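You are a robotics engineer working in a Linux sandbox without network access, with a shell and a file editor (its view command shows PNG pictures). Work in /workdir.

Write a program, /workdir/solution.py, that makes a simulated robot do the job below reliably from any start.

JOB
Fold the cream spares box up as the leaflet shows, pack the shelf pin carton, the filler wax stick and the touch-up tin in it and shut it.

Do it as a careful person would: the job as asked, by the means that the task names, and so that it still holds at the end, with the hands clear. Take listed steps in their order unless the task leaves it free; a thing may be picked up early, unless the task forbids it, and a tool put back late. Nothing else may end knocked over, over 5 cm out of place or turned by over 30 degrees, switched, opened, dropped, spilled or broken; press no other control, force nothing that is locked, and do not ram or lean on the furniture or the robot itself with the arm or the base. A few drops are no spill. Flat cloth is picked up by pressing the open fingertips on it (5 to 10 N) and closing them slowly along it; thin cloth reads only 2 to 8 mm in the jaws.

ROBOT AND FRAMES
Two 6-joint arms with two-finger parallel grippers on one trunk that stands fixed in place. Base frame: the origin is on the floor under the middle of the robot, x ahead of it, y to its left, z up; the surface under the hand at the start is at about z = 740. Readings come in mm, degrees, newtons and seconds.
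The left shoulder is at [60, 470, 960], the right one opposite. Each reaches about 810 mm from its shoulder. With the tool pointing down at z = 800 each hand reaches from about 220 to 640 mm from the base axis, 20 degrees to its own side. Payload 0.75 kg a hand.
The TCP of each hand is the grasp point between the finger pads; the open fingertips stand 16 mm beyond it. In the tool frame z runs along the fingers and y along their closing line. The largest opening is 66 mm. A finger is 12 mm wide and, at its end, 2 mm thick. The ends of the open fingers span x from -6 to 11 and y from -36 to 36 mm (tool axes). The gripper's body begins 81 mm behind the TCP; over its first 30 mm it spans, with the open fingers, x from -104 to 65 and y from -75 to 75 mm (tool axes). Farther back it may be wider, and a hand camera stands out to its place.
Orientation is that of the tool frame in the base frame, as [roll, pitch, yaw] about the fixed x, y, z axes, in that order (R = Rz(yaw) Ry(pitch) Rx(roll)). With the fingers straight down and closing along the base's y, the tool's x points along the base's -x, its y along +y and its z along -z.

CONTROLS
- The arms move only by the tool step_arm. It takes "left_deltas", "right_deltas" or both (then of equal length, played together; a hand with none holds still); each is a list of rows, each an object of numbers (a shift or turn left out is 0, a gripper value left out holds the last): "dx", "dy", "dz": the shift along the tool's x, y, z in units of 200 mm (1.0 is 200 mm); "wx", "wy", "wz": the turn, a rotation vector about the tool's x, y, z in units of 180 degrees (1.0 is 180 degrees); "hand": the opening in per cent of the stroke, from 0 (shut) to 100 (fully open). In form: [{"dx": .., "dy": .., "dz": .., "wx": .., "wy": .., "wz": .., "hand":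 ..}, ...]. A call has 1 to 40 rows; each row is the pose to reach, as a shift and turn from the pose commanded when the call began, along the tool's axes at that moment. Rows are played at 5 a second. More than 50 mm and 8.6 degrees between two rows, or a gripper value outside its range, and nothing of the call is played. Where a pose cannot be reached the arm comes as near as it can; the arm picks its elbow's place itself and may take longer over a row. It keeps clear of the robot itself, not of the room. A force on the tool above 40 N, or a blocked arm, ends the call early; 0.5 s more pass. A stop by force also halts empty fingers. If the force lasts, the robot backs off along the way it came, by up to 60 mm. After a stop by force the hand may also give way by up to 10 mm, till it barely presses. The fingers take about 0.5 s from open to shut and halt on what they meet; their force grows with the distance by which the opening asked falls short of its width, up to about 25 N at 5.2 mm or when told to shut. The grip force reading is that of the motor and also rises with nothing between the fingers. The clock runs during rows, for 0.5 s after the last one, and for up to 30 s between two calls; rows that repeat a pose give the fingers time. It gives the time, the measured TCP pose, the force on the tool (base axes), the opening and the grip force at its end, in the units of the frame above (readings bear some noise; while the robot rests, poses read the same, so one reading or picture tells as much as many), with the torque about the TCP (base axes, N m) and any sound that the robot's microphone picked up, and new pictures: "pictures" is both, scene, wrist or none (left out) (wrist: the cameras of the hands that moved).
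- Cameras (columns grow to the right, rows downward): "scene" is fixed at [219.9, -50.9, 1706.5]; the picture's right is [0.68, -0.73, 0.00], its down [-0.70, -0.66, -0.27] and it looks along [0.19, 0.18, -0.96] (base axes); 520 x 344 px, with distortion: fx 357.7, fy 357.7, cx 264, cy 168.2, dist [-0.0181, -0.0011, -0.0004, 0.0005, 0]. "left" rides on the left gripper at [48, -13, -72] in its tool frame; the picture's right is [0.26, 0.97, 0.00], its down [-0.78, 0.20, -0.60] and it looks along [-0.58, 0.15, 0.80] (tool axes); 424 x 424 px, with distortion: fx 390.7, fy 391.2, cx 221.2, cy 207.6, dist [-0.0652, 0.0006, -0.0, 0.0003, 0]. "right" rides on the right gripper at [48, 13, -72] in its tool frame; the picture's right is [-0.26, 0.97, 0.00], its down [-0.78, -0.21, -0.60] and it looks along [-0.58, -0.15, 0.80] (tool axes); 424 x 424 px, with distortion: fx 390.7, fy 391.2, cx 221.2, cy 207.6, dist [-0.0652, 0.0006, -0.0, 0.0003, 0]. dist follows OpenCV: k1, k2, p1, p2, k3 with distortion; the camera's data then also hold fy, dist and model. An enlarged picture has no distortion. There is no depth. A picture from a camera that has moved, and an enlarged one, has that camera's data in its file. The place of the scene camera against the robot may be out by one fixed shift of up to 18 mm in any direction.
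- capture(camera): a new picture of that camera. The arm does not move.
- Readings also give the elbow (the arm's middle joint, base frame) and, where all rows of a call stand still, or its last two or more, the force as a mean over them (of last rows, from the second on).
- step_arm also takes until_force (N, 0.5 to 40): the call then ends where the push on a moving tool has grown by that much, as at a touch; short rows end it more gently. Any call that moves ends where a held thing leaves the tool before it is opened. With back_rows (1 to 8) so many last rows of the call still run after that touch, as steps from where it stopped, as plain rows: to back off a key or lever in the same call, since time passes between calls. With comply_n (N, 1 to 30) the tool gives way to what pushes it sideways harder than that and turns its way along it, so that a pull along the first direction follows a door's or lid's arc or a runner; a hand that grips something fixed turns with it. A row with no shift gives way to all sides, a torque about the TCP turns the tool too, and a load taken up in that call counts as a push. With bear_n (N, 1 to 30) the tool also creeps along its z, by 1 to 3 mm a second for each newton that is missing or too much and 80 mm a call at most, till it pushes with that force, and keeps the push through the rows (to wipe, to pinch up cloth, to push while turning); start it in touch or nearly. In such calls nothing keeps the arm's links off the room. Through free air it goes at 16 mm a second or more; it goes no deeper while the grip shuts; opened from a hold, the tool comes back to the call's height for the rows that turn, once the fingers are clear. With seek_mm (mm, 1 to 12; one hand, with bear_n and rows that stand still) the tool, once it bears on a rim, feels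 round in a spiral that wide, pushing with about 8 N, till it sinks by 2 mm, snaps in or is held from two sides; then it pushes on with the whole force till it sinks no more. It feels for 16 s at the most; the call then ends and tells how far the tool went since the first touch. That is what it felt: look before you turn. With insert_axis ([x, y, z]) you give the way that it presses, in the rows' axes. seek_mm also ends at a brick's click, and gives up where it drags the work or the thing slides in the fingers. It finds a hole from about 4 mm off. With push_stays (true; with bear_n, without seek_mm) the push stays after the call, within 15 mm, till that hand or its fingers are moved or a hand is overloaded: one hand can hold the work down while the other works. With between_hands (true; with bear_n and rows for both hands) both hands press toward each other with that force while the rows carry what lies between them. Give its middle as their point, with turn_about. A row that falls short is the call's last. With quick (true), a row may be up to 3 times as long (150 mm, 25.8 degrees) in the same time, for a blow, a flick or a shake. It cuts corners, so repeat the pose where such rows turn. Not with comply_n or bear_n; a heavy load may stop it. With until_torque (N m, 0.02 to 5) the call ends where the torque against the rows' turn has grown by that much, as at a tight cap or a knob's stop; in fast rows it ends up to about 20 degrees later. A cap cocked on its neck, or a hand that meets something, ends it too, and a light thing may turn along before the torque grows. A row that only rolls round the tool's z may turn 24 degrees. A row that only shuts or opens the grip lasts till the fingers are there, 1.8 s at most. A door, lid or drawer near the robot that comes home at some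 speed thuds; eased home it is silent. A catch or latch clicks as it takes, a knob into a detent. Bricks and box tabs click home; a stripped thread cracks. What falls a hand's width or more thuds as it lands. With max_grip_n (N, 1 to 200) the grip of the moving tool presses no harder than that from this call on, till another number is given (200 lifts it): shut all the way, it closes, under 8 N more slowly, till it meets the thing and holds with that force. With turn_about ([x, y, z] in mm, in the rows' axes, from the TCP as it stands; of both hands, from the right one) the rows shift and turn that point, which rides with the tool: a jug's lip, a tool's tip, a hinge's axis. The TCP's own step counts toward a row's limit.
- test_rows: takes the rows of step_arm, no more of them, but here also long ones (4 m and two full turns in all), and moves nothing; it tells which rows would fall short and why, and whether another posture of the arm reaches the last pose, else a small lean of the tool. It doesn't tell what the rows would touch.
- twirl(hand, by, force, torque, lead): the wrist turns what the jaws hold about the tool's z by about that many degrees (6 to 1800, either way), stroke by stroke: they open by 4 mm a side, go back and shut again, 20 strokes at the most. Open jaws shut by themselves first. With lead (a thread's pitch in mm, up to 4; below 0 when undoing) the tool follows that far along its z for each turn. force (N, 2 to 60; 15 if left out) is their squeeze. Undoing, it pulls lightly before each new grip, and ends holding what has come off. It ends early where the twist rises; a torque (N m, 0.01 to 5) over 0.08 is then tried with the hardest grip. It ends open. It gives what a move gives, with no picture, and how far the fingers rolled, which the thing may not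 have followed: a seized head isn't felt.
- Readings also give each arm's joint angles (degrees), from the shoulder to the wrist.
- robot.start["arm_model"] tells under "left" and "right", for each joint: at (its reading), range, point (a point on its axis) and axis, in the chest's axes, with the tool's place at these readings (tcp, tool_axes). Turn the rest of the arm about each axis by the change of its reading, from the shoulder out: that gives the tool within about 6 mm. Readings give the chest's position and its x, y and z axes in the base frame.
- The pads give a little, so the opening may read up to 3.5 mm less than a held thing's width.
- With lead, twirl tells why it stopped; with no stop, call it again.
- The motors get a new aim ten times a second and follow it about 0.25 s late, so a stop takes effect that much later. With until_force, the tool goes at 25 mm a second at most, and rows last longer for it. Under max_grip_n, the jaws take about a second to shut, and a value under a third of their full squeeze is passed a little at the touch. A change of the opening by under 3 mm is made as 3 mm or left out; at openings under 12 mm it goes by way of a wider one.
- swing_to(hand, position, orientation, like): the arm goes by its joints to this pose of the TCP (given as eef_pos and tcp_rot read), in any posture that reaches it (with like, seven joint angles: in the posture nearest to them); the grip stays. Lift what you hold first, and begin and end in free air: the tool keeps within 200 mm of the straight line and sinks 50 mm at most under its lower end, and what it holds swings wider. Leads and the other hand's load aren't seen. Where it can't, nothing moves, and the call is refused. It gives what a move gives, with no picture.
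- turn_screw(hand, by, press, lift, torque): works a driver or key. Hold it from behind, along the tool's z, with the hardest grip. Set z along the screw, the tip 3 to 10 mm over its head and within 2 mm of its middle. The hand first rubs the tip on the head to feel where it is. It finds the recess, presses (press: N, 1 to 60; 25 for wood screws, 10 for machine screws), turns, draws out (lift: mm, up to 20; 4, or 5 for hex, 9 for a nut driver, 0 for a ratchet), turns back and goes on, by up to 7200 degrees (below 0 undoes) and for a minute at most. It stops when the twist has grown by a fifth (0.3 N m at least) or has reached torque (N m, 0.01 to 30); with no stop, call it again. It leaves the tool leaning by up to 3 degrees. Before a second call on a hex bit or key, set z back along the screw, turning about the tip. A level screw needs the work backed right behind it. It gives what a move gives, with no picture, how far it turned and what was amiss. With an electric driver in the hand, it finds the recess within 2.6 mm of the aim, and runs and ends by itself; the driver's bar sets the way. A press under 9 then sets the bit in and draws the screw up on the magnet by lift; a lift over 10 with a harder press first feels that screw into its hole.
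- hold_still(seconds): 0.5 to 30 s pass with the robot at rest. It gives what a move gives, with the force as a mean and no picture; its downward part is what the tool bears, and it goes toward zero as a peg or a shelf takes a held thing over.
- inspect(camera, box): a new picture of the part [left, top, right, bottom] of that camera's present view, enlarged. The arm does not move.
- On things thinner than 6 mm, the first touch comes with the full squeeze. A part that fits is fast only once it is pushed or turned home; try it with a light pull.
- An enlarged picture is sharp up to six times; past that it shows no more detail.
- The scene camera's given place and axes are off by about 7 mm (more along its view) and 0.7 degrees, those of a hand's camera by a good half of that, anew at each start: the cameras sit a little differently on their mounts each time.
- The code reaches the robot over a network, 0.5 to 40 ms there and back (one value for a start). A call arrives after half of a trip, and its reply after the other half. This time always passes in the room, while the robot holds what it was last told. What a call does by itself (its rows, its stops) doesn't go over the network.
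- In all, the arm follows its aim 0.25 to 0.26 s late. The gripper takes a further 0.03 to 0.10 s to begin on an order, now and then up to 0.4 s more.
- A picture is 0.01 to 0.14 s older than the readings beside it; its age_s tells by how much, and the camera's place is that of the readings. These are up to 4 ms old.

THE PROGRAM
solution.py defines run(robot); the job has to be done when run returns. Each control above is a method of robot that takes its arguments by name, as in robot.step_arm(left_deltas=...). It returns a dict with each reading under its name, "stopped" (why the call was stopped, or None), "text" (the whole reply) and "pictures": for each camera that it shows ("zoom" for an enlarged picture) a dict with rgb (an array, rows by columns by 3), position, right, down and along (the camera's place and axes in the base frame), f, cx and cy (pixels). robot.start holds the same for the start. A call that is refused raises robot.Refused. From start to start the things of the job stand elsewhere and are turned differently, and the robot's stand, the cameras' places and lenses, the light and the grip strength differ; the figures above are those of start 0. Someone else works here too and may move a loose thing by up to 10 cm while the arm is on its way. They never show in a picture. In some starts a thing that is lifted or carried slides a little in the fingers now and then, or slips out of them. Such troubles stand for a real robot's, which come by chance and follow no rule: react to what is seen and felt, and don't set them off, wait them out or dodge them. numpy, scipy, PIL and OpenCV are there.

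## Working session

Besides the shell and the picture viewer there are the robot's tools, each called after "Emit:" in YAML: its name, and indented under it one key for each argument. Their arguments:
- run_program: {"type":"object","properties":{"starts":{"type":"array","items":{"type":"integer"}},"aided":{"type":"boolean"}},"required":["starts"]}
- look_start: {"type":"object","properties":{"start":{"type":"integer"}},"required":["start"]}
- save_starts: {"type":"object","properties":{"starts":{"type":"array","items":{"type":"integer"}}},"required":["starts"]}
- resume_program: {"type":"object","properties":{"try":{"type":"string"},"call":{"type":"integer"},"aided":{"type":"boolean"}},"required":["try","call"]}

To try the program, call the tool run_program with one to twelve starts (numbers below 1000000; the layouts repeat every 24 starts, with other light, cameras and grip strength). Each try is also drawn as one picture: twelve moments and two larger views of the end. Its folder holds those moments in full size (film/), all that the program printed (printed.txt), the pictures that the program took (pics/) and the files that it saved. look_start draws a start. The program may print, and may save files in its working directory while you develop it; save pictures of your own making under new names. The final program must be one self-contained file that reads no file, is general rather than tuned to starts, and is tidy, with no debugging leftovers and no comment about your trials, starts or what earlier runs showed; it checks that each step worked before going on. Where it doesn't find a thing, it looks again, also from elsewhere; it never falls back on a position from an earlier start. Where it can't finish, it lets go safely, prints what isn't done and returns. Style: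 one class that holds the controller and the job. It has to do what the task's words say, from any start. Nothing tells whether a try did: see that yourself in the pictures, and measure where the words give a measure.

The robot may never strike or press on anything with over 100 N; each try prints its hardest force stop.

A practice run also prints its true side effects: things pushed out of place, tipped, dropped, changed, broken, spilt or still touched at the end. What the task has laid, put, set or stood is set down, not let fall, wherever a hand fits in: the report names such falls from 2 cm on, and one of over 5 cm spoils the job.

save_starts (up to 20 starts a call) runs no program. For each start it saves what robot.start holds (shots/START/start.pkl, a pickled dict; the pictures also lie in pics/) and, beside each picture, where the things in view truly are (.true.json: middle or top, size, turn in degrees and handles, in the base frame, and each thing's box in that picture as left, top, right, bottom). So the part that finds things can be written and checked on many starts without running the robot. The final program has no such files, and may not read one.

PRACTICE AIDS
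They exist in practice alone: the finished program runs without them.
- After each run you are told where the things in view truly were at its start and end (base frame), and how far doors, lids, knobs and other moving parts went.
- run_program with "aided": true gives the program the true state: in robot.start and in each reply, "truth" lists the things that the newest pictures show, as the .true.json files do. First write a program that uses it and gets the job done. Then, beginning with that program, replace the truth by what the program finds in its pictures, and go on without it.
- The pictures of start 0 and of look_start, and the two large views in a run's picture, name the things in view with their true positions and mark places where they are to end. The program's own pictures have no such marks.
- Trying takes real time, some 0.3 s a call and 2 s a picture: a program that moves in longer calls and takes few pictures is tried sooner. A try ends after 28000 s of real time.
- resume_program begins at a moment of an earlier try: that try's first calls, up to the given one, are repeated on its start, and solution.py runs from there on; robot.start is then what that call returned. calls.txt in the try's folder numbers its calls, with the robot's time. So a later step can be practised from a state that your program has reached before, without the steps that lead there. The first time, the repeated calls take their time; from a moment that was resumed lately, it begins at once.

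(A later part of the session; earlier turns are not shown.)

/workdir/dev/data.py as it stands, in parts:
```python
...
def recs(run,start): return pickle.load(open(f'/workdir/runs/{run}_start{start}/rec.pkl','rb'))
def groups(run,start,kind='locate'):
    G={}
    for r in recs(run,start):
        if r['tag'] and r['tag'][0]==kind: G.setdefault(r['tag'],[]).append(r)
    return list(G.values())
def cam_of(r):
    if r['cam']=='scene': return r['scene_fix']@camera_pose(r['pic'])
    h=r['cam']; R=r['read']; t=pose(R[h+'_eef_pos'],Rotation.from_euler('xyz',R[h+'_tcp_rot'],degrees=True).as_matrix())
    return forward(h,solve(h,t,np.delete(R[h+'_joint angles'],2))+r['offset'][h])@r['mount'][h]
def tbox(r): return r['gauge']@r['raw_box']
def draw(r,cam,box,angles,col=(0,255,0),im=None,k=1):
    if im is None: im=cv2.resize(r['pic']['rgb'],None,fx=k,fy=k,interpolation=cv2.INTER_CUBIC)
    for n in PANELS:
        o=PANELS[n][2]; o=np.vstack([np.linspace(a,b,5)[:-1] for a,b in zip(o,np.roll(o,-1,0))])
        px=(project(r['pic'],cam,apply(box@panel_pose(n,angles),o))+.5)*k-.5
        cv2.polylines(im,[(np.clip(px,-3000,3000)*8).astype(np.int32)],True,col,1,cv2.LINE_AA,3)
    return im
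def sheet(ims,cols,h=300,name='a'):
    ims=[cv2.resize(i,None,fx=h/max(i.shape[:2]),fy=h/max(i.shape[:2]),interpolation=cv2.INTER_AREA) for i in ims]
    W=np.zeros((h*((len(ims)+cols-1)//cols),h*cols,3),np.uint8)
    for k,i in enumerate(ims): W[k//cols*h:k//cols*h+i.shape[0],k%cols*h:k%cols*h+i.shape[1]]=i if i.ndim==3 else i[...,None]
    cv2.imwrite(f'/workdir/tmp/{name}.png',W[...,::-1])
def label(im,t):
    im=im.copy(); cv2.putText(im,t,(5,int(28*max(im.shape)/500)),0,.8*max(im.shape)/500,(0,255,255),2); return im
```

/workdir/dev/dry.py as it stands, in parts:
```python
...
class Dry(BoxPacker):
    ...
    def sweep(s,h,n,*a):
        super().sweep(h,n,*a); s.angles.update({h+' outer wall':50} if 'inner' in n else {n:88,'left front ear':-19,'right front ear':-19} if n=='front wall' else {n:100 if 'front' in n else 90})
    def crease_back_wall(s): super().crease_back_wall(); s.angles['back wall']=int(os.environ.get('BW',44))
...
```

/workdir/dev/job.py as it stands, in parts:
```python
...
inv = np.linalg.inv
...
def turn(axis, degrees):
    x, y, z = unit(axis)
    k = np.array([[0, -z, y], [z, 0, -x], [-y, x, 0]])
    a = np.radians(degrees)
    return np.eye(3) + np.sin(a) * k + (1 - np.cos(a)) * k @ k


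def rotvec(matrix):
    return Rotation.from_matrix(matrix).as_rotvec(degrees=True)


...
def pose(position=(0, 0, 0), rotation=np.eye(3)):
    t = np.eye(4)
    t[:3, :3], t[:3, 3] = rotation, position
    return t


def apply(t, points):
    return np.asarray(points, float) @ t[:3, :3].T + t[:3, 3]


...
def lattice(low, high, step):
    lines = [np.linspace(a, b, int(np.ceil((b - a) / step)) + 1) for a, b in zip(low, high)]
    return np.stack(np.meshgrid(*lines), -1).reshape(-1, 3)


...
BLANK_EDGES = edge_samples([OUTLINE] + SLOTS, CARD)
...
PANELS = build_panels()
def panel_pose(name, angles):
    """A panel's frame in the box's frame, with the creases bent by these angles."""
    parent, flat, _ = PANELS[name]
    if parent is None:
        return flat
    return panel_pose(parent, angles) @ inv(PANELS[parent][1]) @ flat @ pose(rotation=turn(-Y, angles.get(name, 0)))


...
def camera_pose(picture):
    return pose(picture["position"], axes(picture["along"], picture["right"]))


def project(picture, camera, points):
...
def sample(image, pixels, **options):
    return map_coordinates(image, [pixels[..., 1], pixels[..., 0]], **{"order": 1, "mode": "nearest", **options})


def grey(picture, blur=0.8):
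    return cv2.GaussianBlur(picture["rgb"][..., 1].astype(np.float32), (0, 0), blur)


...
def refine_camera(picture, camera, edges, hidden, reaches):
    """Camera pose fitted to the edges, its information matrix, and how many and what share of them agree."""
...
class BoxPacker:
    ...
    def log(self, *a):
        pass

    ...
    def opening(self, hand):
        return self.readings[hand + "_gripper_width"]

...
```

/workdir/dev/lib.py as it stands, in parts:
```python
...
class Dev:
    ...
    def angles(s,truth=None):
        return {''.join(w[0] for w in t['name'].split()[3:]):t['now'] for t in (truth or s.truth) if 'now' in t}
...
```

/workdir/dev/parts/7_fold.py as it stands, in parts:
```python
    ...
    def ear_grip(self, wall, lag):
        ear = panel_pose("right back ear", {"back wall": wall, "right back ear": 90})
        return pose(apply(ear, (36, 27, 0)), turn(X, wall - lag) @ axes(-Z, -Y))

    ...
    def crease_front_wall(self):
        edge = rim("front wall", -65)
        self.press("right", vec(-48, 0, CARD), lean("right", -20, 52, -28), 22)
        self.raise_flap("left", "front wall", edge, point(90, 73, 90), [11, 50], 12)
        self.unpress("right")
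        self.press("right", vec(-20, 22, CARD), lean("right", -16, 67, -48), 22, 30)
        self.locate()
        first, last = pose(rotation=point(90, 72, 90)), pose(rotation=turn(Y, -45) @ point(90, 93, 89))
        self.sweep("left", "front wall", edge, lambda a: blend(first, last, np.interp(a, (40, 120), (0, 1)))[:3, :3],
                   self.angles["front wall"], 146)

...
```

View /workdir/tmp/a.png

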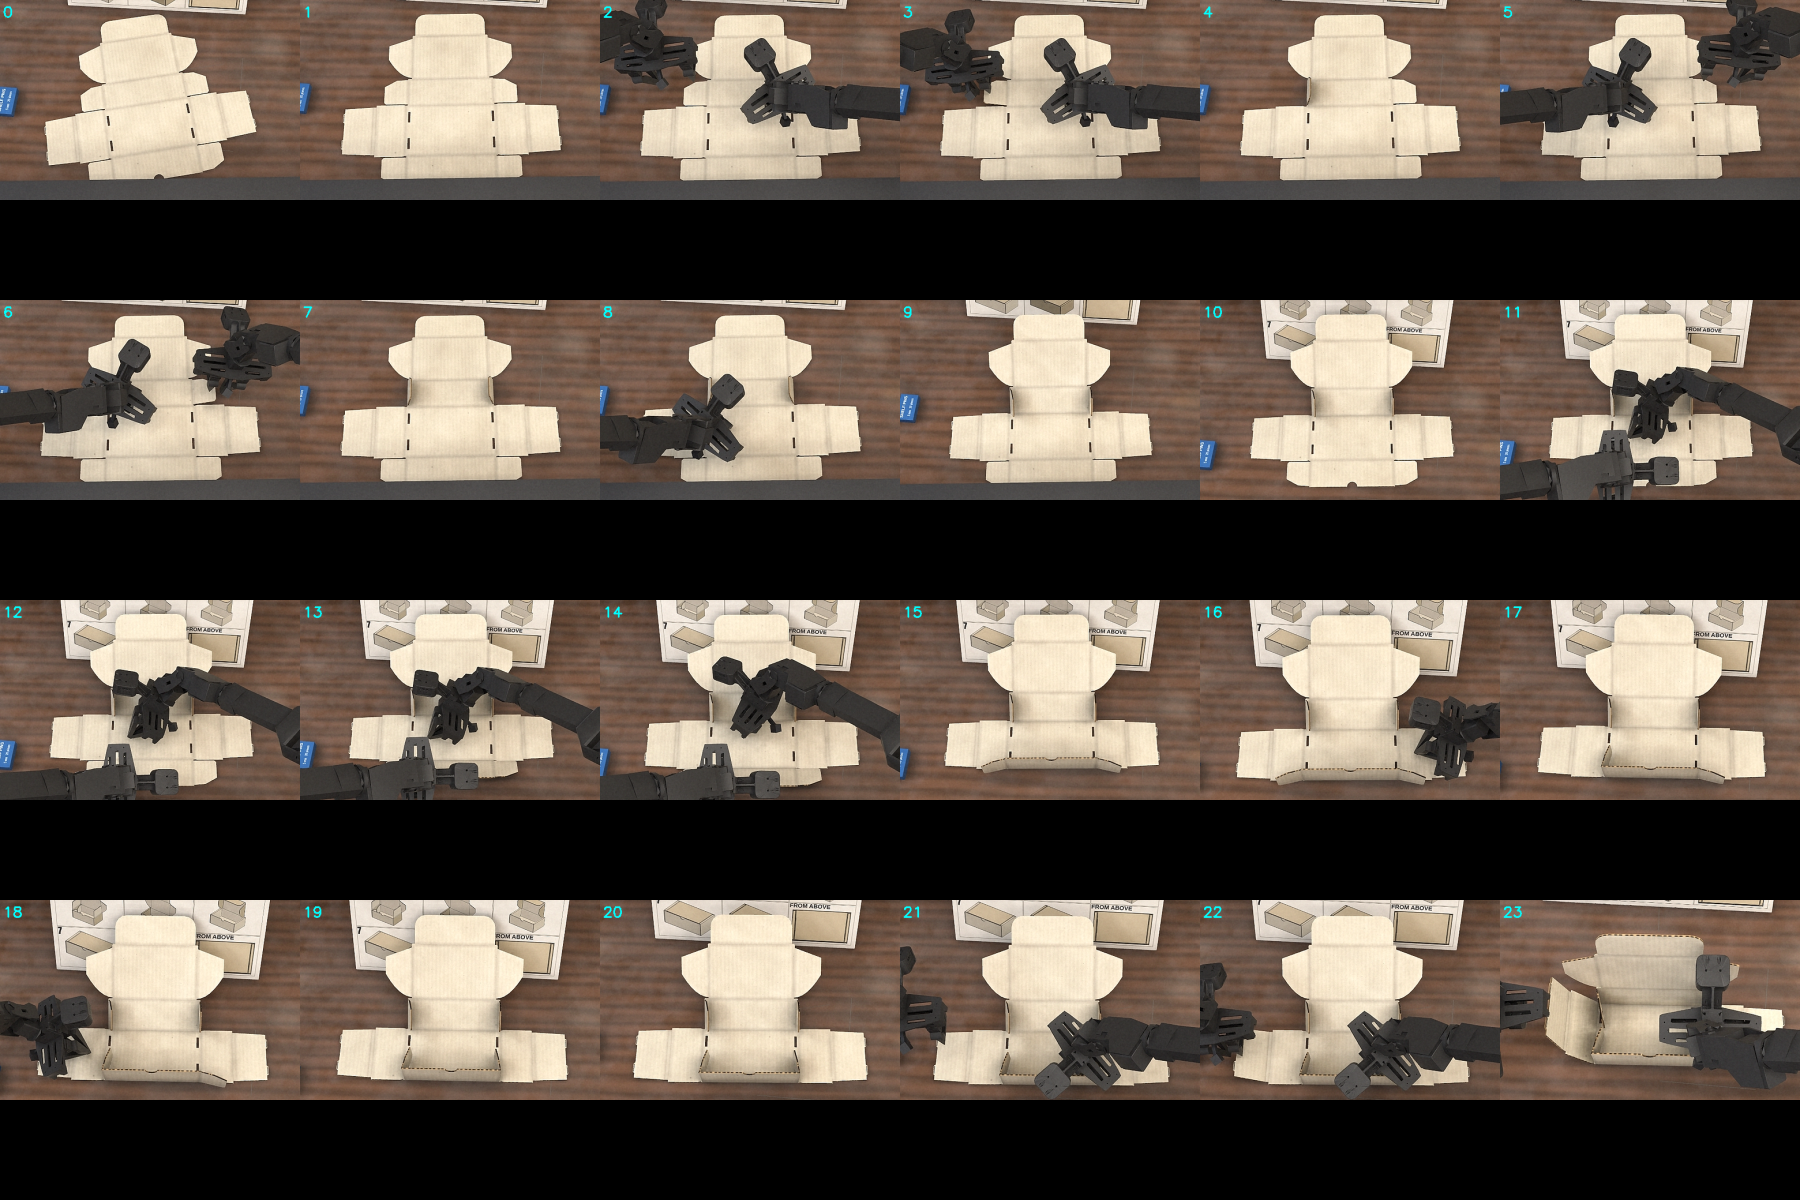

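```bash
cd /workdir/dev && python3 - <<'E'
from data import *
G=groups('052',5)
ims=[]
for i in (1,2,3,4,9,11,13,14,15,17,21,22,23,27,29,31,32,36,38,39):
    for r in G[i][1:]: ims.append(label(draw(r,cam_of(r),tbox(r),r['known'])[::-1,::-1],f"{i}{r['cam'][0]}"))
sheet(ims,8,240)
E
```

```text
(no output)
```

View /workdir/tmp/a.png

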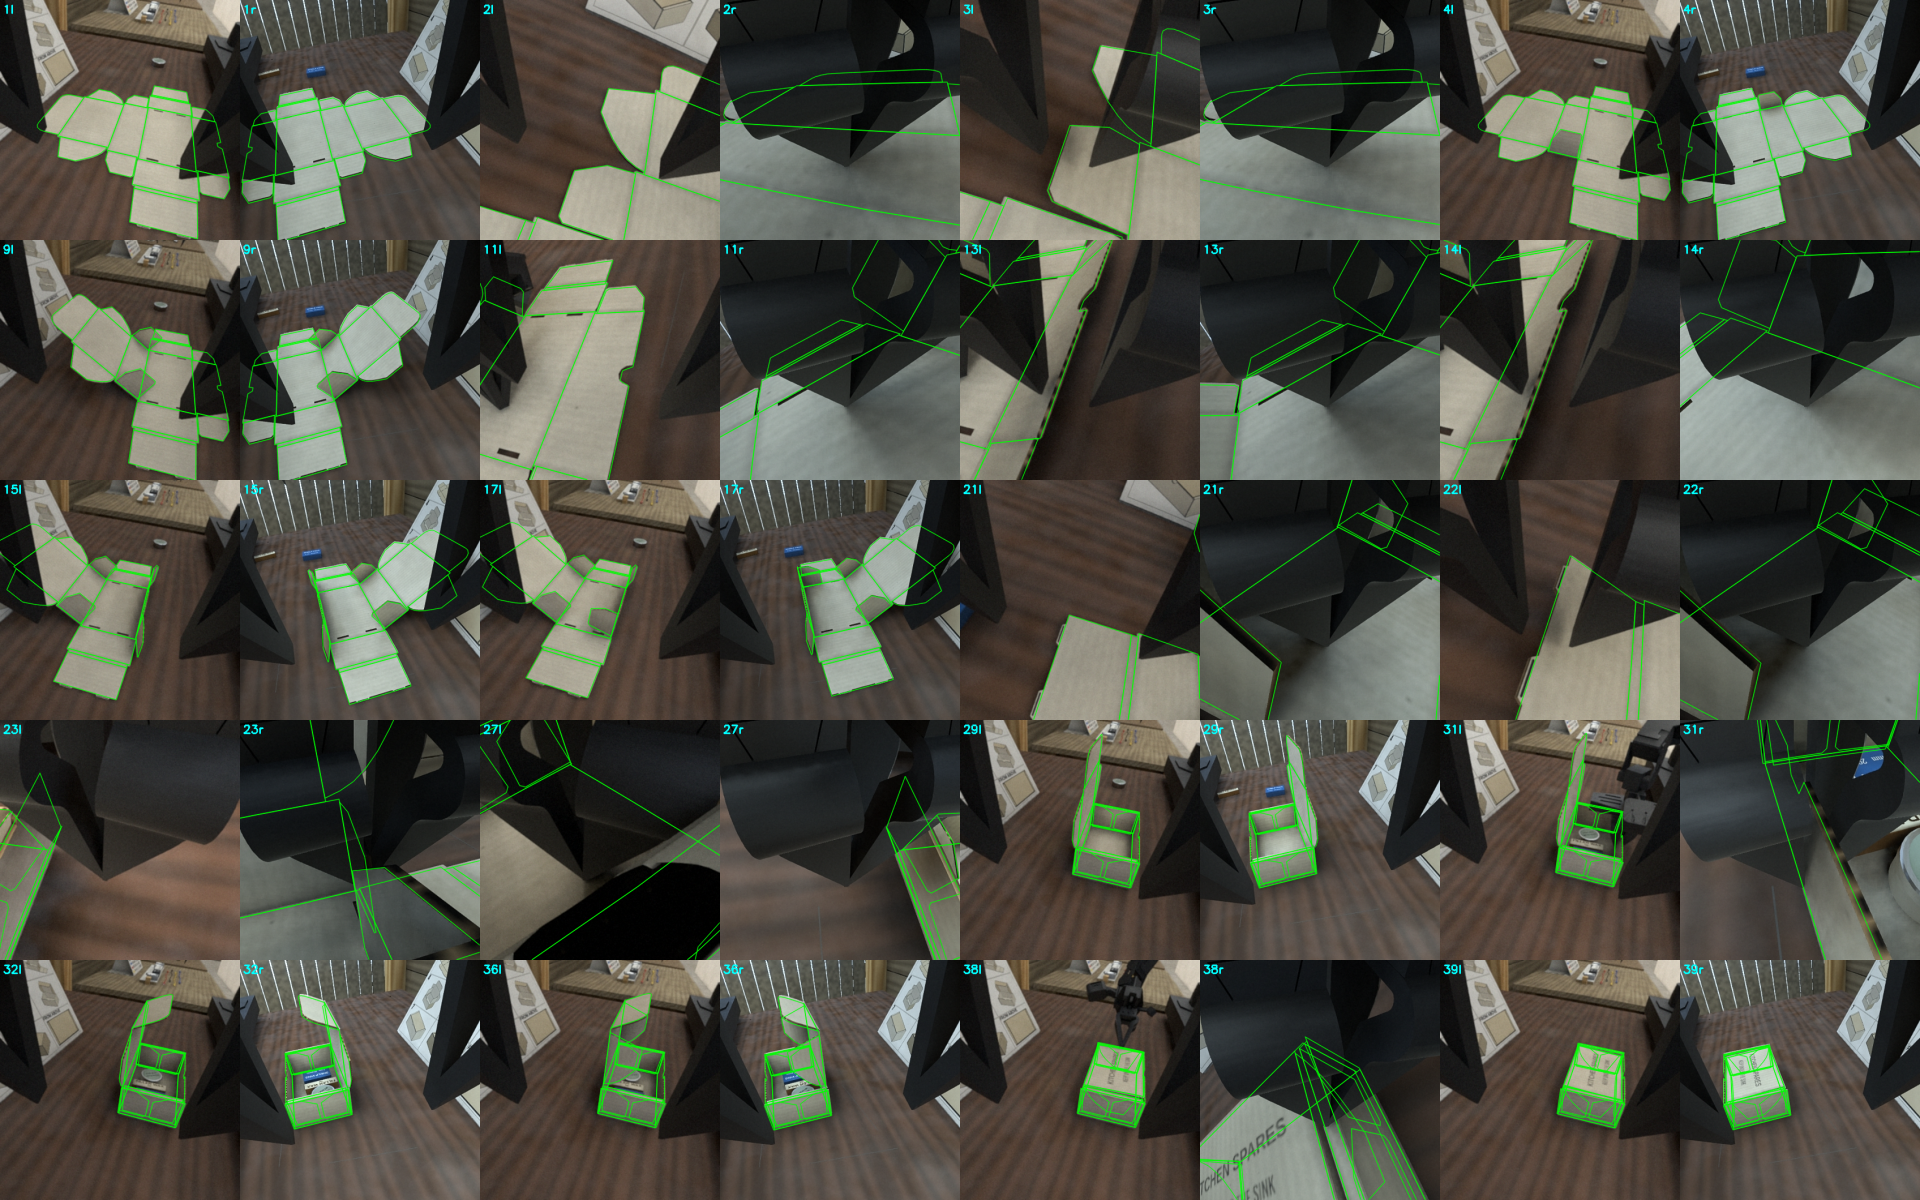

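```bash
cd /workdir/dev && python3 - <<'E'
from data import *
ims=[]
for st,ii in ((5,(19,27,36)),(14,(-21,-9,-3))):
  G=groups('052',st)
  for i in ii:
    for r in G[i][:2]: ims.append(label(r['pic']['rgb'][::-1,::-1] if r['cam']!='scene' else r['pic']['rgb'],f"{i}{r['cam'][0]}"))
sheet(ims,4,450)
E
```

```text
(no output)
```

View /workdir/tmp/a.png

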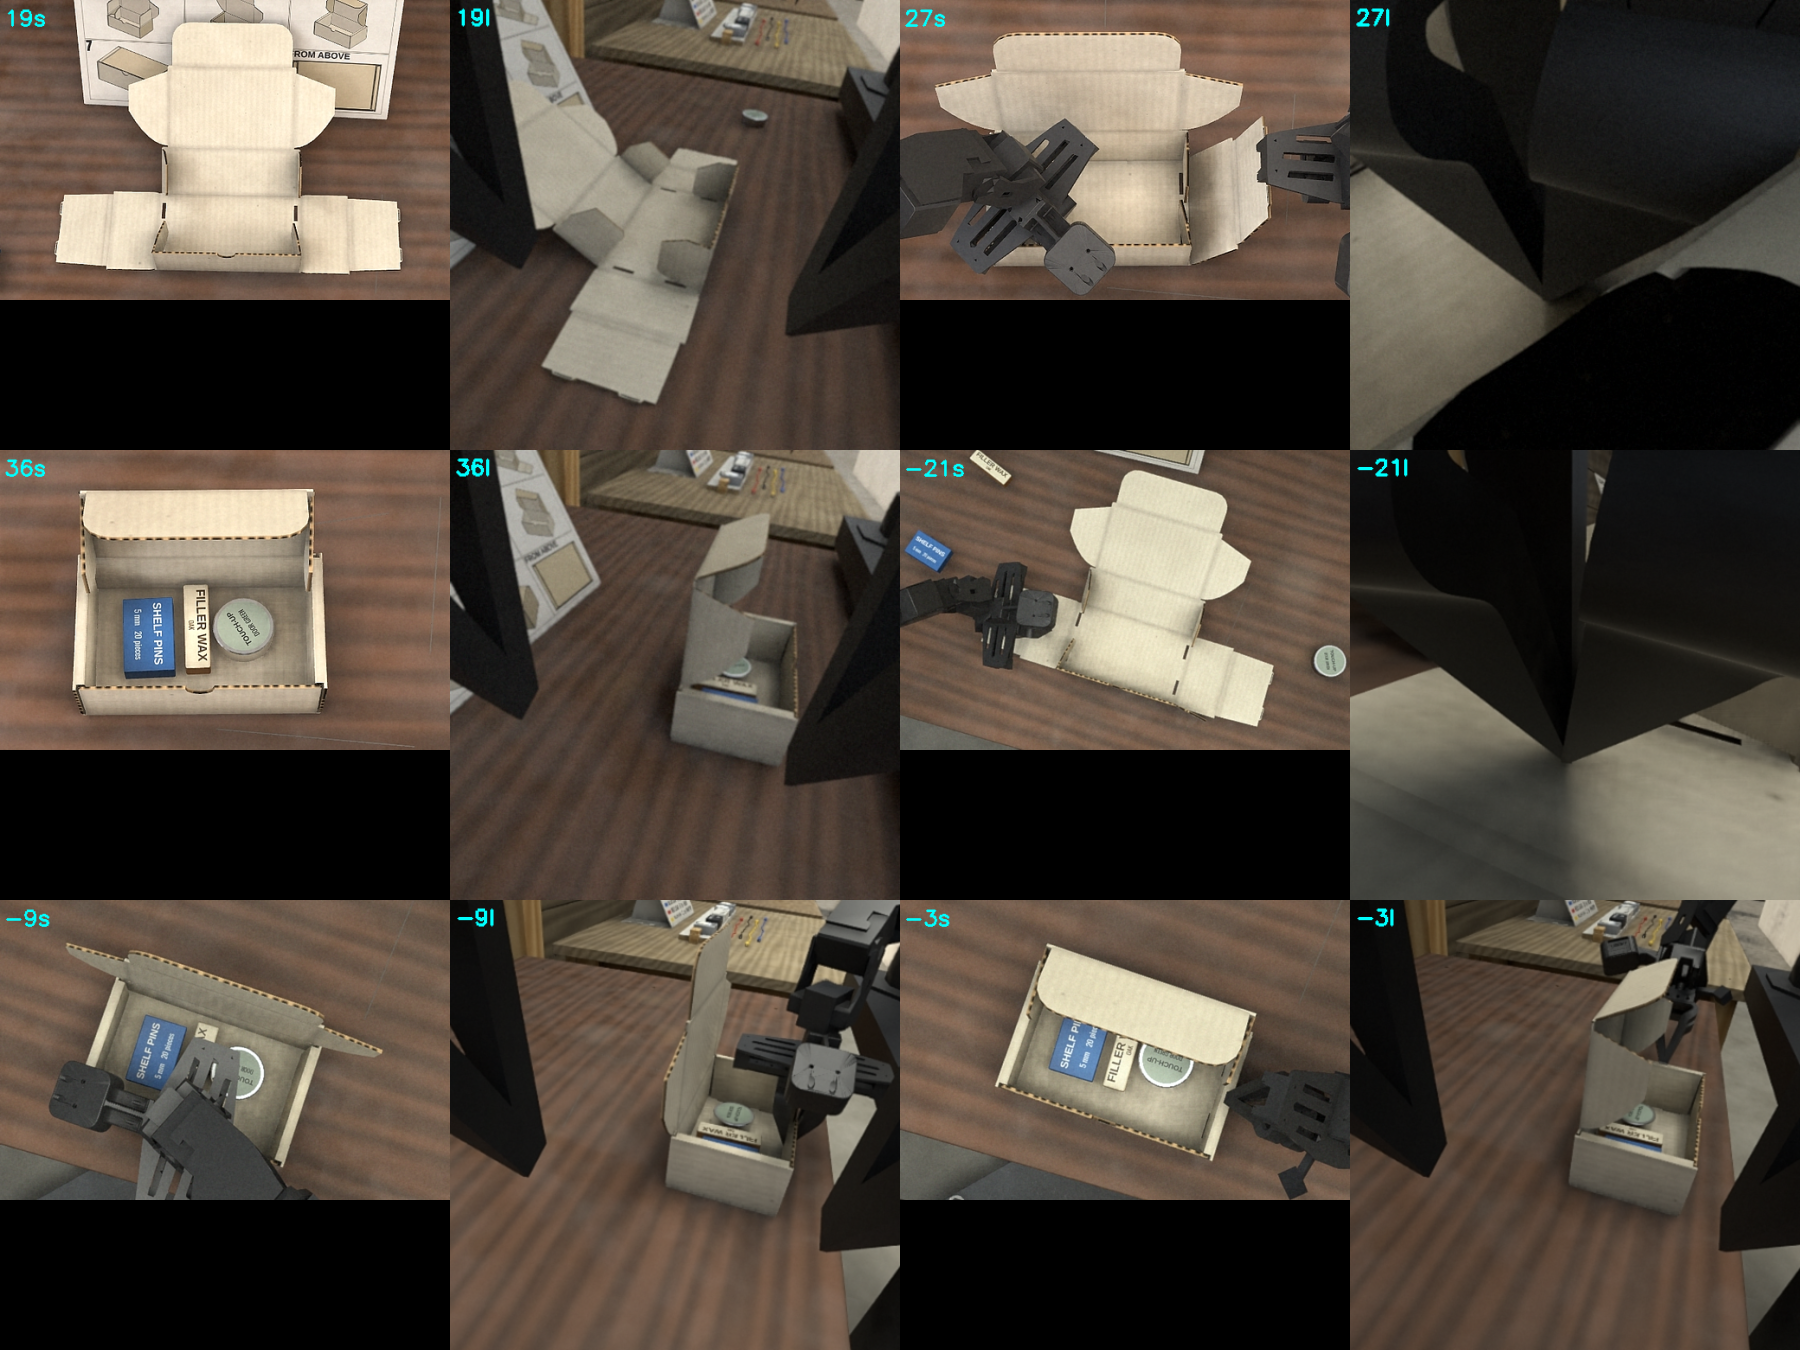

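```bash
cd /workdir/dev && python3 - <<'E'
from data import *
np.set_printoptions(precision=2,suppress=True,linewidth=200)
def mask(r):
    m=np.zeros(r['pic']['rgb'].shape[:2],np.uint8)
    for n in PANELS:
        cv2.fillPoly(m,[np.clip(project(r['pic'],cam_of(r),apply(tbox(r)@panel_pose(n,r['known']),PANELS[n][2])),-3e3,3e3).round().astype(np.int32)],1)
    return m
for st in (1,5,9,14,20):
  G=[g for g in groups('052',st) if g[0]['where'] in('is_bent','is_square')]
  for c in range(3):
    rows=[]
    for g in G:
        r=g[c]; m=mask(r); im=cv2.GaussianBlur(r['pic']['rgb'].astype(np.float32),(0,0),1)+1
        L=np.log(im[...,[0,2]]/im[...,1:2]); i=(cv2.erode(m,np.ones((15,15)))>0)&(im[...,1]>45); o=(cv2.dilate(m,np.ones((61,61)))>cv2.dilate(m,np.ones((25,25))))&(im[...,0]>45)
        rows.append([*np.median(L[i],0),np.median(im[i,1]),*np.median(L[o],0),np.median(im[o,1])])
    rows=np.array(rows); print(st,r['cam'],'first',rows[0],'min',rows.min(0),'max',rows.max(0))
E
```

```text
1 scene first [  0.08  -0.11 182.25   0.27  -0.17  69.12] min [  0.08  -0.14 106.55   0.24  -0.17  57.89] max [  0.1   -0.11 184.77   0.27  -0.15  73.03]
1 left first [  0.02  -0.07 161.08   0.21  -0.13  61.83] min [  0.02  -0.08 101.18   0.18  -0.13  59.15] max [  0.04  -0.04 178.76   0.21  -0.11  72.76]
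1 right first [  0.07  -0.1  180.55   0.25  -0.15  69.32] min [  0.06  -0.17 105.75   0.24  -0.16  60.98] max [  0.11  -0.1  202.43   0.26  -0.14  82.52]
5 scene first [  0.07  -0.13 228.36   0.25  -0.17  86.4 ] min [  0.07  -0.15 154.65   0.24  -0.19  77.14] max [  0.09  -0.13 230.75   0.27  -0.17  93.04]
5 left first [  0.03  -0.11 179.63   0.21  -0.16  68.89] min [ 0.03 -0.13 96.08  0.2  -0.17 57.85] max [  0.04  -0.1  181.2    0.21  -0.15  70.22]
5 right first [ -0.06  -0.04 165.48   0.11  -0.08  62.17] min [ -0.06  -0.1  130.87   0.1   -0.1   62.17] max [ -0.03  -0.04 192.91   0.13  -0.08  87.26]
9 scene first [  0.02  -0.1  221.06   0.2   -0.14  89.94] min [  0.02  -0.12 144.48   0.2   -0.16  84.12] max [  0.05  -0.09 222.9    0.22  -0.14  90.46]
9 left first [  0.04  -0.11 187.55   0.22  -0.16  70.53] min [ 0.04 -0.12 99.2   0.21 -0.18 60.98] max [  0.05  -0.1  203.88   0.22  -0.16  76.37]
9 right first [  0.05  -0.16 161.81   0.24  -0.22  59.18] min [ 0.05 -0.22 91.85  0.21 -0.22 56.94] max [  0.1   -0.16 202.73   0.24  -0.21  78.54]
14 scene first [  0.02  -0.13 233.3    0.2   -0.18  90.54] min [  0.02  -0.16 142.6    0.2   -0.19  85.88] max [  0.04  -0.13 235.56   0.21  -0.18  95.72]
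14 left first [  0.04  -0.14 192.62   0.22  -0.19  72.43] min [ 0.04 -0.15 94.07  0.21 -0.2  61.81] max [  0.06  -0.14 192.62   0.23  -0.19  73.79]
14 right first [  0.02  -0.15 191.95   0.19  -0.2   71.1 ] min [  0.01  -0.22 104.2    0.18  -0.21  68.54] max [  0.07  -0.15 217.94   0.2   -0.19  89.07]
20 scene first [  0.06  -0.09 205.86   0.25  -0.14  86.37] min [  0.06  -0.11 156.03   0.25  -0.16  80.49] max [  0.08  -0.09 208.41   0.26  -0.14  93.91]
20 left first [  0.05  -0.1  183.47   0.24  -0.15  69.74] min [  0.05  -0.11 109.63   0.22  -0.15  61.82] max [  0.06  -0.08 190.51   0.24  -0.14  80.68]
20 right first [  0.11  -0.18 208.78   0.3   -0.23  79.18] min [  0.04  -0.24 130.09   0.29  -0.23  67.48] max [  0.16  -0.16 244.94   0.3   -0.23 102.36]
```

```bash
cd /workdir/dev && cat > v1.py <<'E'
from data import *
def ramp(values, low, high):
    return np.clip((values - low) / (high - low), 0, 1)

def lens(picture):
    return np.array([[picture["f"], 0, picture["cx"]], [0, picture.get("fy", picture["f"]), picture["cy"]], [0, 0, 1.0]])

def balanced(picture, tint):
    """The picture without distortion and with the card's colour turned grey."""
    rgb = cv2.undistort(picture["rgb"], lens(picture), np.array(picture.get("dist", np.zeros(5)), float))
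    return cv2.GaussianBlur(rgb.astype(np.float32), (0, 0), 1.0) / tint.astype(np.float32)

def wood(image):
    r, g, _ = cv2.split(image)
    return ramp((r - g) / np.clip(g, 35, 110), 0.06, 0.12)

def card(image):
    _, g, b = cv2.split(image)
    return (1 - wood(image)) * ramp(g, 50, 75) * np.maximum(ramp(b / (g + 1), 1.08, 1.04), ramp(g, 244, 250))

def tint_of(r):
    px=project(r['pic'],cam_of(r),apply(tbox(r),lattice((-80,-50,3),(80,200,3),10)))
    c=np.stack([sample(r['pic']['rgb'][...,i].astype(float),px) for i in range(3)],1)
    c=c[c[:,1]>0.7*c[:,1].max()]
    return np.median(c/c[:,1:2],0)
def prep(run,st):
    R=recs(run,st); z=[r for r in R if r['where']=='survey'][0]; g=[r for r in R if r['gauge'] is not None][0]
    rough=inv(g['box'])@g['scene_fix']@camera_pose(z['pic'])
    cam,info,cnt,share=refine_camera(z['pic'],rough,BLANK_EDGES,np.zeros(z['pic']['rgb'].shape[:2],bool),(12,8,5,3,3))
    fix=g['box']@cam@inv(camera_pose(z['pic']))
    for r in R: r['scene_fix']=fix; r['gauge']=g['gauge']
    G={}
    for r in R:
        if r['tag']: G.setdefault(r['tag'],[]).append(r)
    L=[g for t,g in G.items() if t[0]=='locate']
    tint={r['cam']:tint_of(r) for r in L[0]}
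    return G,L,tint,(cnt,share,(fix@camera_pose(z['pic'])-camera_pose(z['pic']))[:3,3],rotvec(fix[:3,:3]))
if __name__=='__main__':
    np.set_printoptions(precision=2,suppress=True,linewidth=200)
    ims=[]
    for st in (0,1,2,5,9,14,19,20):
        G,L,tint,q=prep('052',st); print(st,q)
        for i in {5:(13,19,36),20:(15,-3),9:(22,-9),14:(3,)}.get(st,()):
            for r in L[i]:
                im=balanced(r['pic'],tint[r['cam']]); ims.append(label(cv2.cvtColor((127+127*(card(im)-wood(im))).astype(np.uint8),cv2.COLOR_GRAY2RGB),f"{st}:{i}"))
    sheet(ims,6,300)
E
python3 v1.py
```

```text
0 (494, 0.997979797979798, array([-9.59, -4.52, -6.24]), array([ 0.7 , -0.17,  0.83]))
1 (494, 0.997979797979798, array([ 10.66,   3.09, -23.98]), array([0.57, 0.11, 0.56]))
2 (493, 0.9959595959595959, array([17.84, -2.74, -6.17]), array([0.39, 0.85, 1.17]))
5 (452, 0.9912280701754386, array([ -7.76,  -3.51, -11.57]), array([ 0.1 , -0.09,  1.41]))
9 (360, 1.0, array([-4.7 , -5.92, -7.87]), array([-0.34,  0.05, -0.57]))
14 (494, 0.997979797979798, array([  6.59,  -9.2 , -20.34]), array([0.7 , 0.46, 0.17]))
19 (494, 0.997979797979798, array([-1.73,  2.22, -6.87]), array([0.05, 0.22, 0.42]))
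20 (379, 0.9973684210526316, array([-0.37,  3.31, -0.02]), array([0.24, 0.41, 1.15]))
```

View /workdir/tmp/a.png

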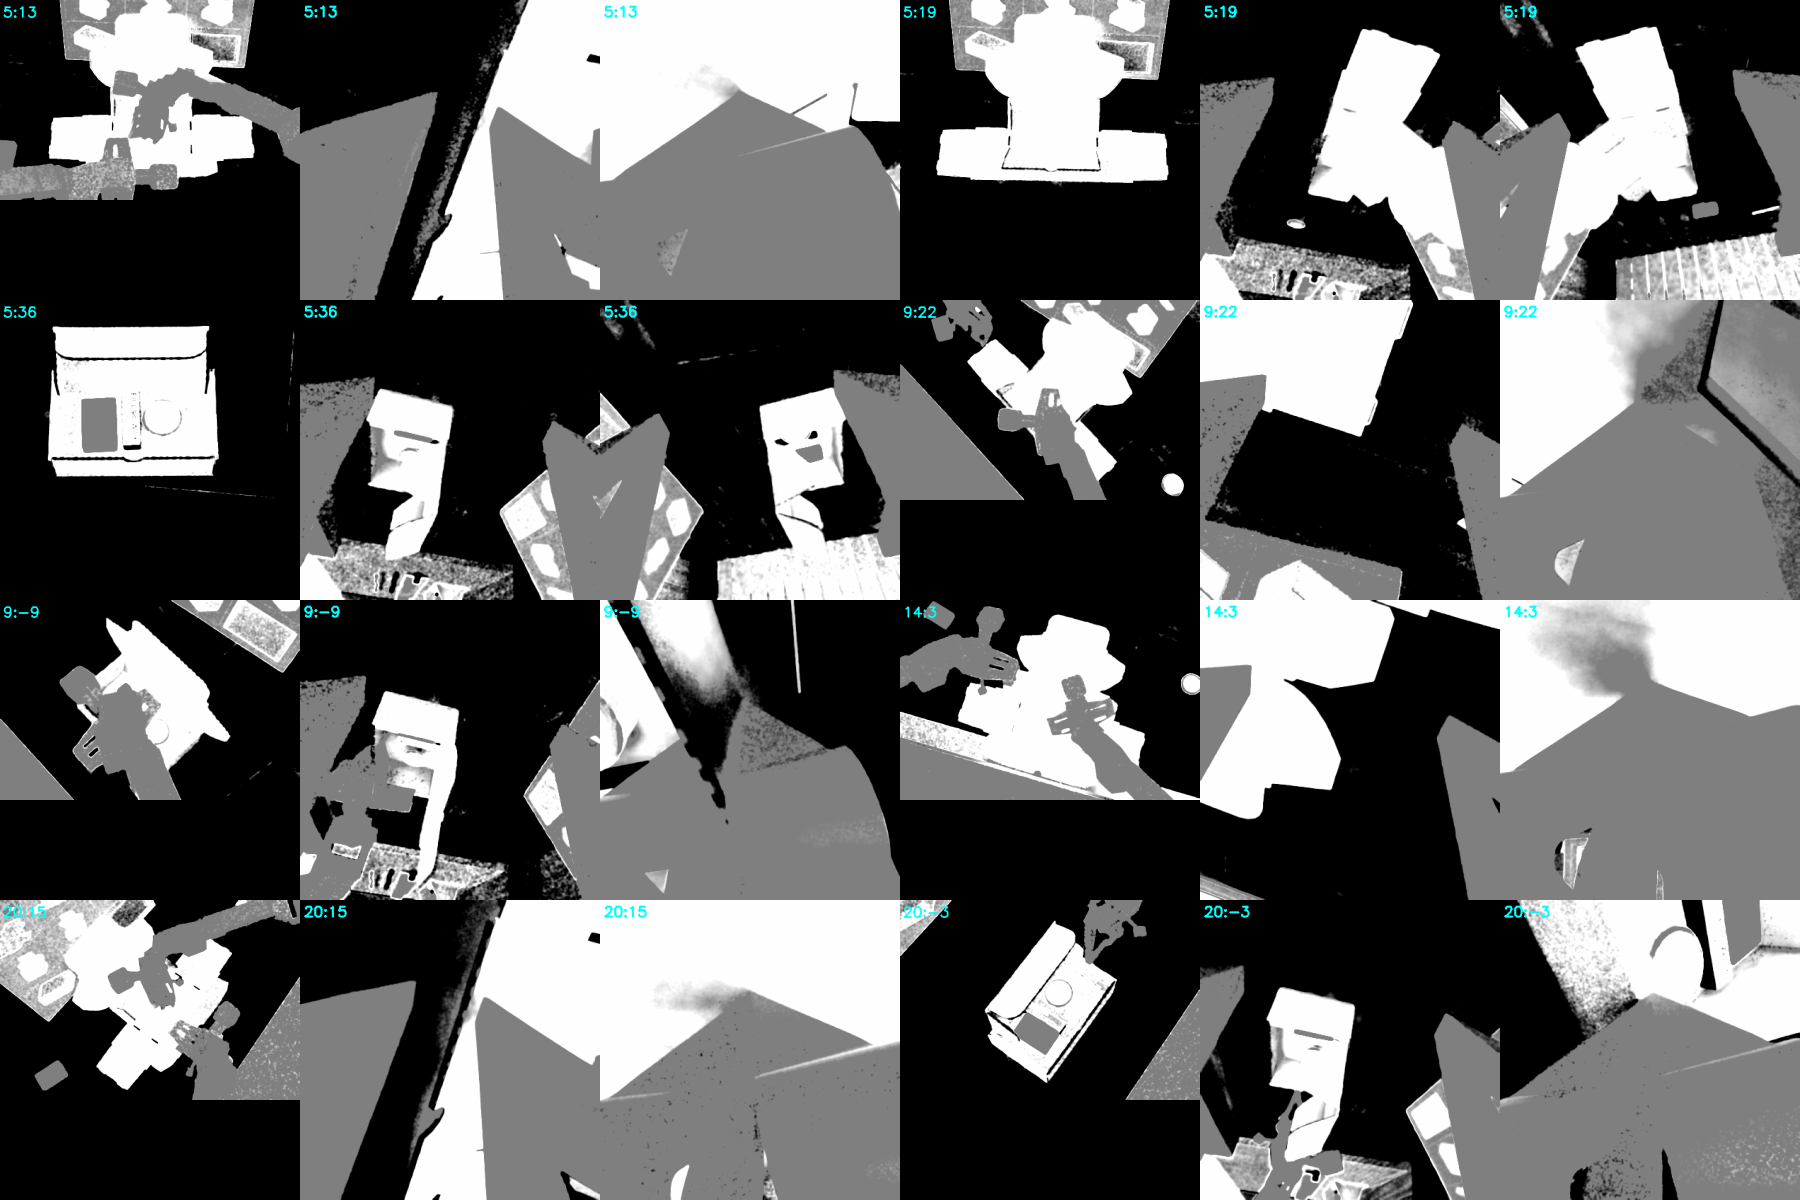

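```bash
cd /workdir/dev && cat > v2.py <<'E'
from v1 import *
import time
def dense(outline, step=12):
    return np.vstack([np.linspace(a, b, int(norm(b - a) / step) + 1, endpoint=False) for a, b in zip(outline, np.roll(outline, -1, 0))])
RIMS = {name: np.c_[dense(outline), np.ones(len(dense(outline)))].T for name, (_, _, outline) in PANELS.items()}
HINGES = {name: inv(PANELS[parent][1]) @ flat for name, (parent, flat, _) in PANELS.items() if parent}
def panel_poses(angles):
    poses = {"base": PANELS["base"][1]}
    for name, hinge in HINGES.items():
        a = np.radians(angles.get(name, 0)); c, s = np.cos(a), np.sin(a)
        poses[name] = poses[PANELS[name][0]] @ hinge @ [[c, 0, -s, 0], [0, 1, 0, 0], [s, 0, c, 0], [0, 0, 0, 1]]
    return poses

def silhouette(matrix, camera, poses, shape):
    """Which pixels show a face of the card; camera and poses are in the box's frame."""
    mask, view = np.zeros(shape, np.uint8), matrix @ inv(camera)[:3]
    for name, frame in poses.items():
        face = CARD / 2 * np.sign((camera[:3, 3] - frame[:3, 3]) @ frame[:3, 2])
        m = view @ frame
        points = m @ RIMS[name] + face * m[:, 2:3]
        if points[2].max() > 10:
            cv2.fillPoly(mask, [(16 * points[:2] / np.maximum(points[2], 10)).T.astype(np.int32)], 1, cv2.LINE_8, 4)
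    return mask

def climb(score, x, steps):
    best = score(x)
    for step in steps:
        for _ in range(12):
            before = x
            for way in np.eye(len(x)):
                for trial in (x + step * way, x - step * way):
                    value = score(trial)
                    if value > best:
                        best, x = value, trial
                        break
            if x is before:
                break
            value = score(2 * x - before)
            if value > best:
                best, x = value, 2 * x - before
    return x, best

def fit(views, box, angles, names):
    free = [n for n in angles if "top" not in n]
    cost = np.r_[1, 1, 1, [1.5 if n in names else 30 for n in free]]
    def state(x):
        return box @ pose((x[0], x[1], 0), turn(Z, x[2] / 2.5)), {**angles, **{n: angles[n] + d for n, d in zip(free, x[3:])}}
    def score(x):
        b, a = state(x); poses = panel_poses(a); ib = inv(b)
        total = -cost @ abs(x)
        for matrix, camera, evidence, _ in views:
            mask = silhouette(matrix, ib @ camera, poses, evidence.shape)
            total += cv2.mean(evidence, mask)[0] * cv2.countNonZero(mask)
        return total
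    x = np.zeros(3 + len(free))
    for _ in range(2):
        x[:3] = climb(lambda y: score(np.r_[y, x[3:]]), x[:3], (8, 4, 2))[0]
        for n in names:
            way = np.eye(len(x))[3 + free.index(n)]
            x = max([x + way * (a - angles[n] - x @ way) for a in range(-30, 150, 5)] + [x], key=score)
    return state(climb(score, x, (2, 1, 0.5))[0])

def views_of(g, tint):
    V = []
    for r in g:
        if r['cam'] != 'scene' and r['read'][r['cam'] + '_gripper_width'] < 15: continue
        im = balanced(r['pic'], tint[r['cam']]); V.append((lens(r['pic']), cam_of(r), card(im) - wood(im), im))
    return V
def test(st, fit=fit, run='052', views_of=views_of, quiet=1.0):
    G, L, tint, q = prep(run, st); t0 = time.time(); E = []; out = []
    for i, g in enumerate(L):
        r = g[0]
        if r['raw_box'][2, 2] < .99 or i >= {0: 21, 2: 29, 19: 22}.get(st if run == '052' else -1, 999): break
        names = list(r['tag'][2])
        if 'front wall' in names and r['where'] == 'is_bent': names += ['left front ear', 'right front ear']
        prior = {n: a if n in names or abs(a - r['known'][n]) < 15 else r['known'][n] for n, a in r['angles'].items()}
        b, a = fit(views_of(g, tint), r['box'], prior, names)
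        D = inv(tbox(r)) @ b; e = np.r_[D[:2, 3], rotvec(D[:3, :3])[2]]; E.append(e)
        bad = [f"{SHORT[n]}={a[n]:.0f}/{r['known'][n]:.0f}" + '*' * (n in names) for n in a if abs(a[n] - r['known'][n]) > (3.5 if n in names or n == 'back wall' else 10) * quiet]
        if bad or abs(e[:2]).max() > 1.5 * quiet or abs(e[2]) > .7 * quiet: out.append(f"  {i} {r['where'].split('/')[-1]} {e.round(1)} {' '.join(bad)}")
    return f"{st} n={len(E)} mean {np.mean(E, 0).round(2)} sd {np.std(E, 0).round(2)} t={(time.time() - t0) / len(E):.1f}\n" + '\n'.join(out[:14])
if __name__ == '__main__':
    from multiprocessing import Pool
    cv2.setNumThreads(1)
    for o in Pool(2).map(test, eval(sys.argv[1]), 1): print(o)
E
OMP_NUM_THREADS=1 python3 v2.py '[5,9,14,20]'
```

```text
5 n=40 mean [-0.18  0.64 -0.01] sd [0.62 3.16 0.18] t=0.4
  9 is_bent [-0.7  0.   0.1] RBE=103/90
  13 raise_flap [ 0.2 20.   0. ] FW=13/33* BW=44/34
  17 is_bent [ 0.1  0.7 -0. ] BW=38/34 LFE=11/102*
  19 is_bent [-0.6  0.3  0.2] RFE=9/99*
  24 fold_side [-0.3  1.4 -0.2] BW=86/82 LFE=102/90 LBE=103/90
  25 raise_flap [ 1.4 -2.2  0.8] 
  29 is_square [ 0.3 -1.3  0. ] RT=75/89 RI=104/91
  38 is_bent [-1.5  0.5 -0.2] LID=104/87*
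  39 is_bent [-1.1  0.1 -0. ] LID=86/92*
9 n=41 mean [ 0.02  0.75 -0.21] sd [0.89 3.56 0.64] t=0.4
  5 is_bent [1.1 0.1 0.1] LBE=112/103*
  9 crease_back_wall [ 2.  -0.1  0. ] 
  10 is_bent [ 0.5  0.1 -0.2] RBE=103/90
  14 raise_flap [-2.9 22.3 -3.8] FW=6/33* BW=46/35
  18 is_bent [0.2 0.5 0. ] LFE=-4/102*
  19 crease_front_ear [ 1.8 -0.  -0.1] BW=42/36
  20 is_bent [0.2 0.  0.1] RFE=0/97*
  25 fold_side [ 1.1  3.4 -1.4] BW=86/82 LFE=102/90 LBE=103/90
  26 raise_flap [ 0.9 -3.2  0.8] 
  30 is_square [-0.7 -0.7 -0.4] RT=74/87 RI=105/93
  32 holding_front_wall [-0.9  1.8  0.4] 
  35 is_bent [-0.4  2.5 -0.1] 
  37 is_bent [-1.1  2.  -0.2] RW=96/92*
  40 is_bent [-1.2  1.1 -0.2] LID=86/92* TUCK=100/88
14 n=40 mean [ 0.33  0.58 -0.05] sd [0.7  1.47 0.24] t=0.4
  5 is_bent [ 1.   0.3 -0.3] LBE=108/103*
  10 is_bent [ 0.5 -0.  -0.1] RBE=103/90
  14 raise_flap [ 0.5  7.  -0.4] FW=25/32* BW=40/33
  16 is_bent [-0.2  0.5 -0.1] RFE=-5/-10*
  18 is_bent [0.  0.4 0.1] LFE=29/101*
  20 is_bent [-0.2  0.3 -0.1] RFE=1/99*
  25 fold_side [ 0.9  3.5 -1. ] LFE=101/90 LBE=103/90
  29 fold_side [-0.9 -1.9 -0.2] 
  33 holding_front_wall [1.9 1.  0. ] 
  34 is_bent [ 0.5  1.7 -0.1] LW=98/91*
  36 is_bent [-0.9  2.6  0.1] RW=84/92*
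  37 shut_lid [0.7 3.2 0.3] 
  38 is_bent [ 2.3  1.1 -0. ] LID=105/86*
  39 is_bent [ 1.6  1.9 -0. ] LID=85/92*
20 n=42 mean [-0.14  0.68  0.13] sd [0.72 3.74 0.18] t=0.3
  5 is_bent [-0.9  0.   0.2] LBE=108/103*
  8 is_bent [-0.9 -0.   0.1] RBE=108/103*
  10 is_bent [-0.3 -0.   0.1] RBE=103/90
  14 raise_flap [ 2.9 24.2  0.2] FW=5/33*
  15 crease_front_wall [0.2 3.  0.4] 
  18 is_bent [-0.9  0.1  0.2] LFE=6/101*
  20 is_bent [-0.1  0.1  0.1] RFE=10/99*
  25 fold_side [ 0.8 -0.4  0.2] LFE=101/90 LBE=103/90
  29 fold_side [ 0.  -1.8  0.1] 
  34 is_bent [0.1 0.8 0.3] LW=86/92*
  41 is_bent [-0.1  0.2  0.2] LID=87/92*
```

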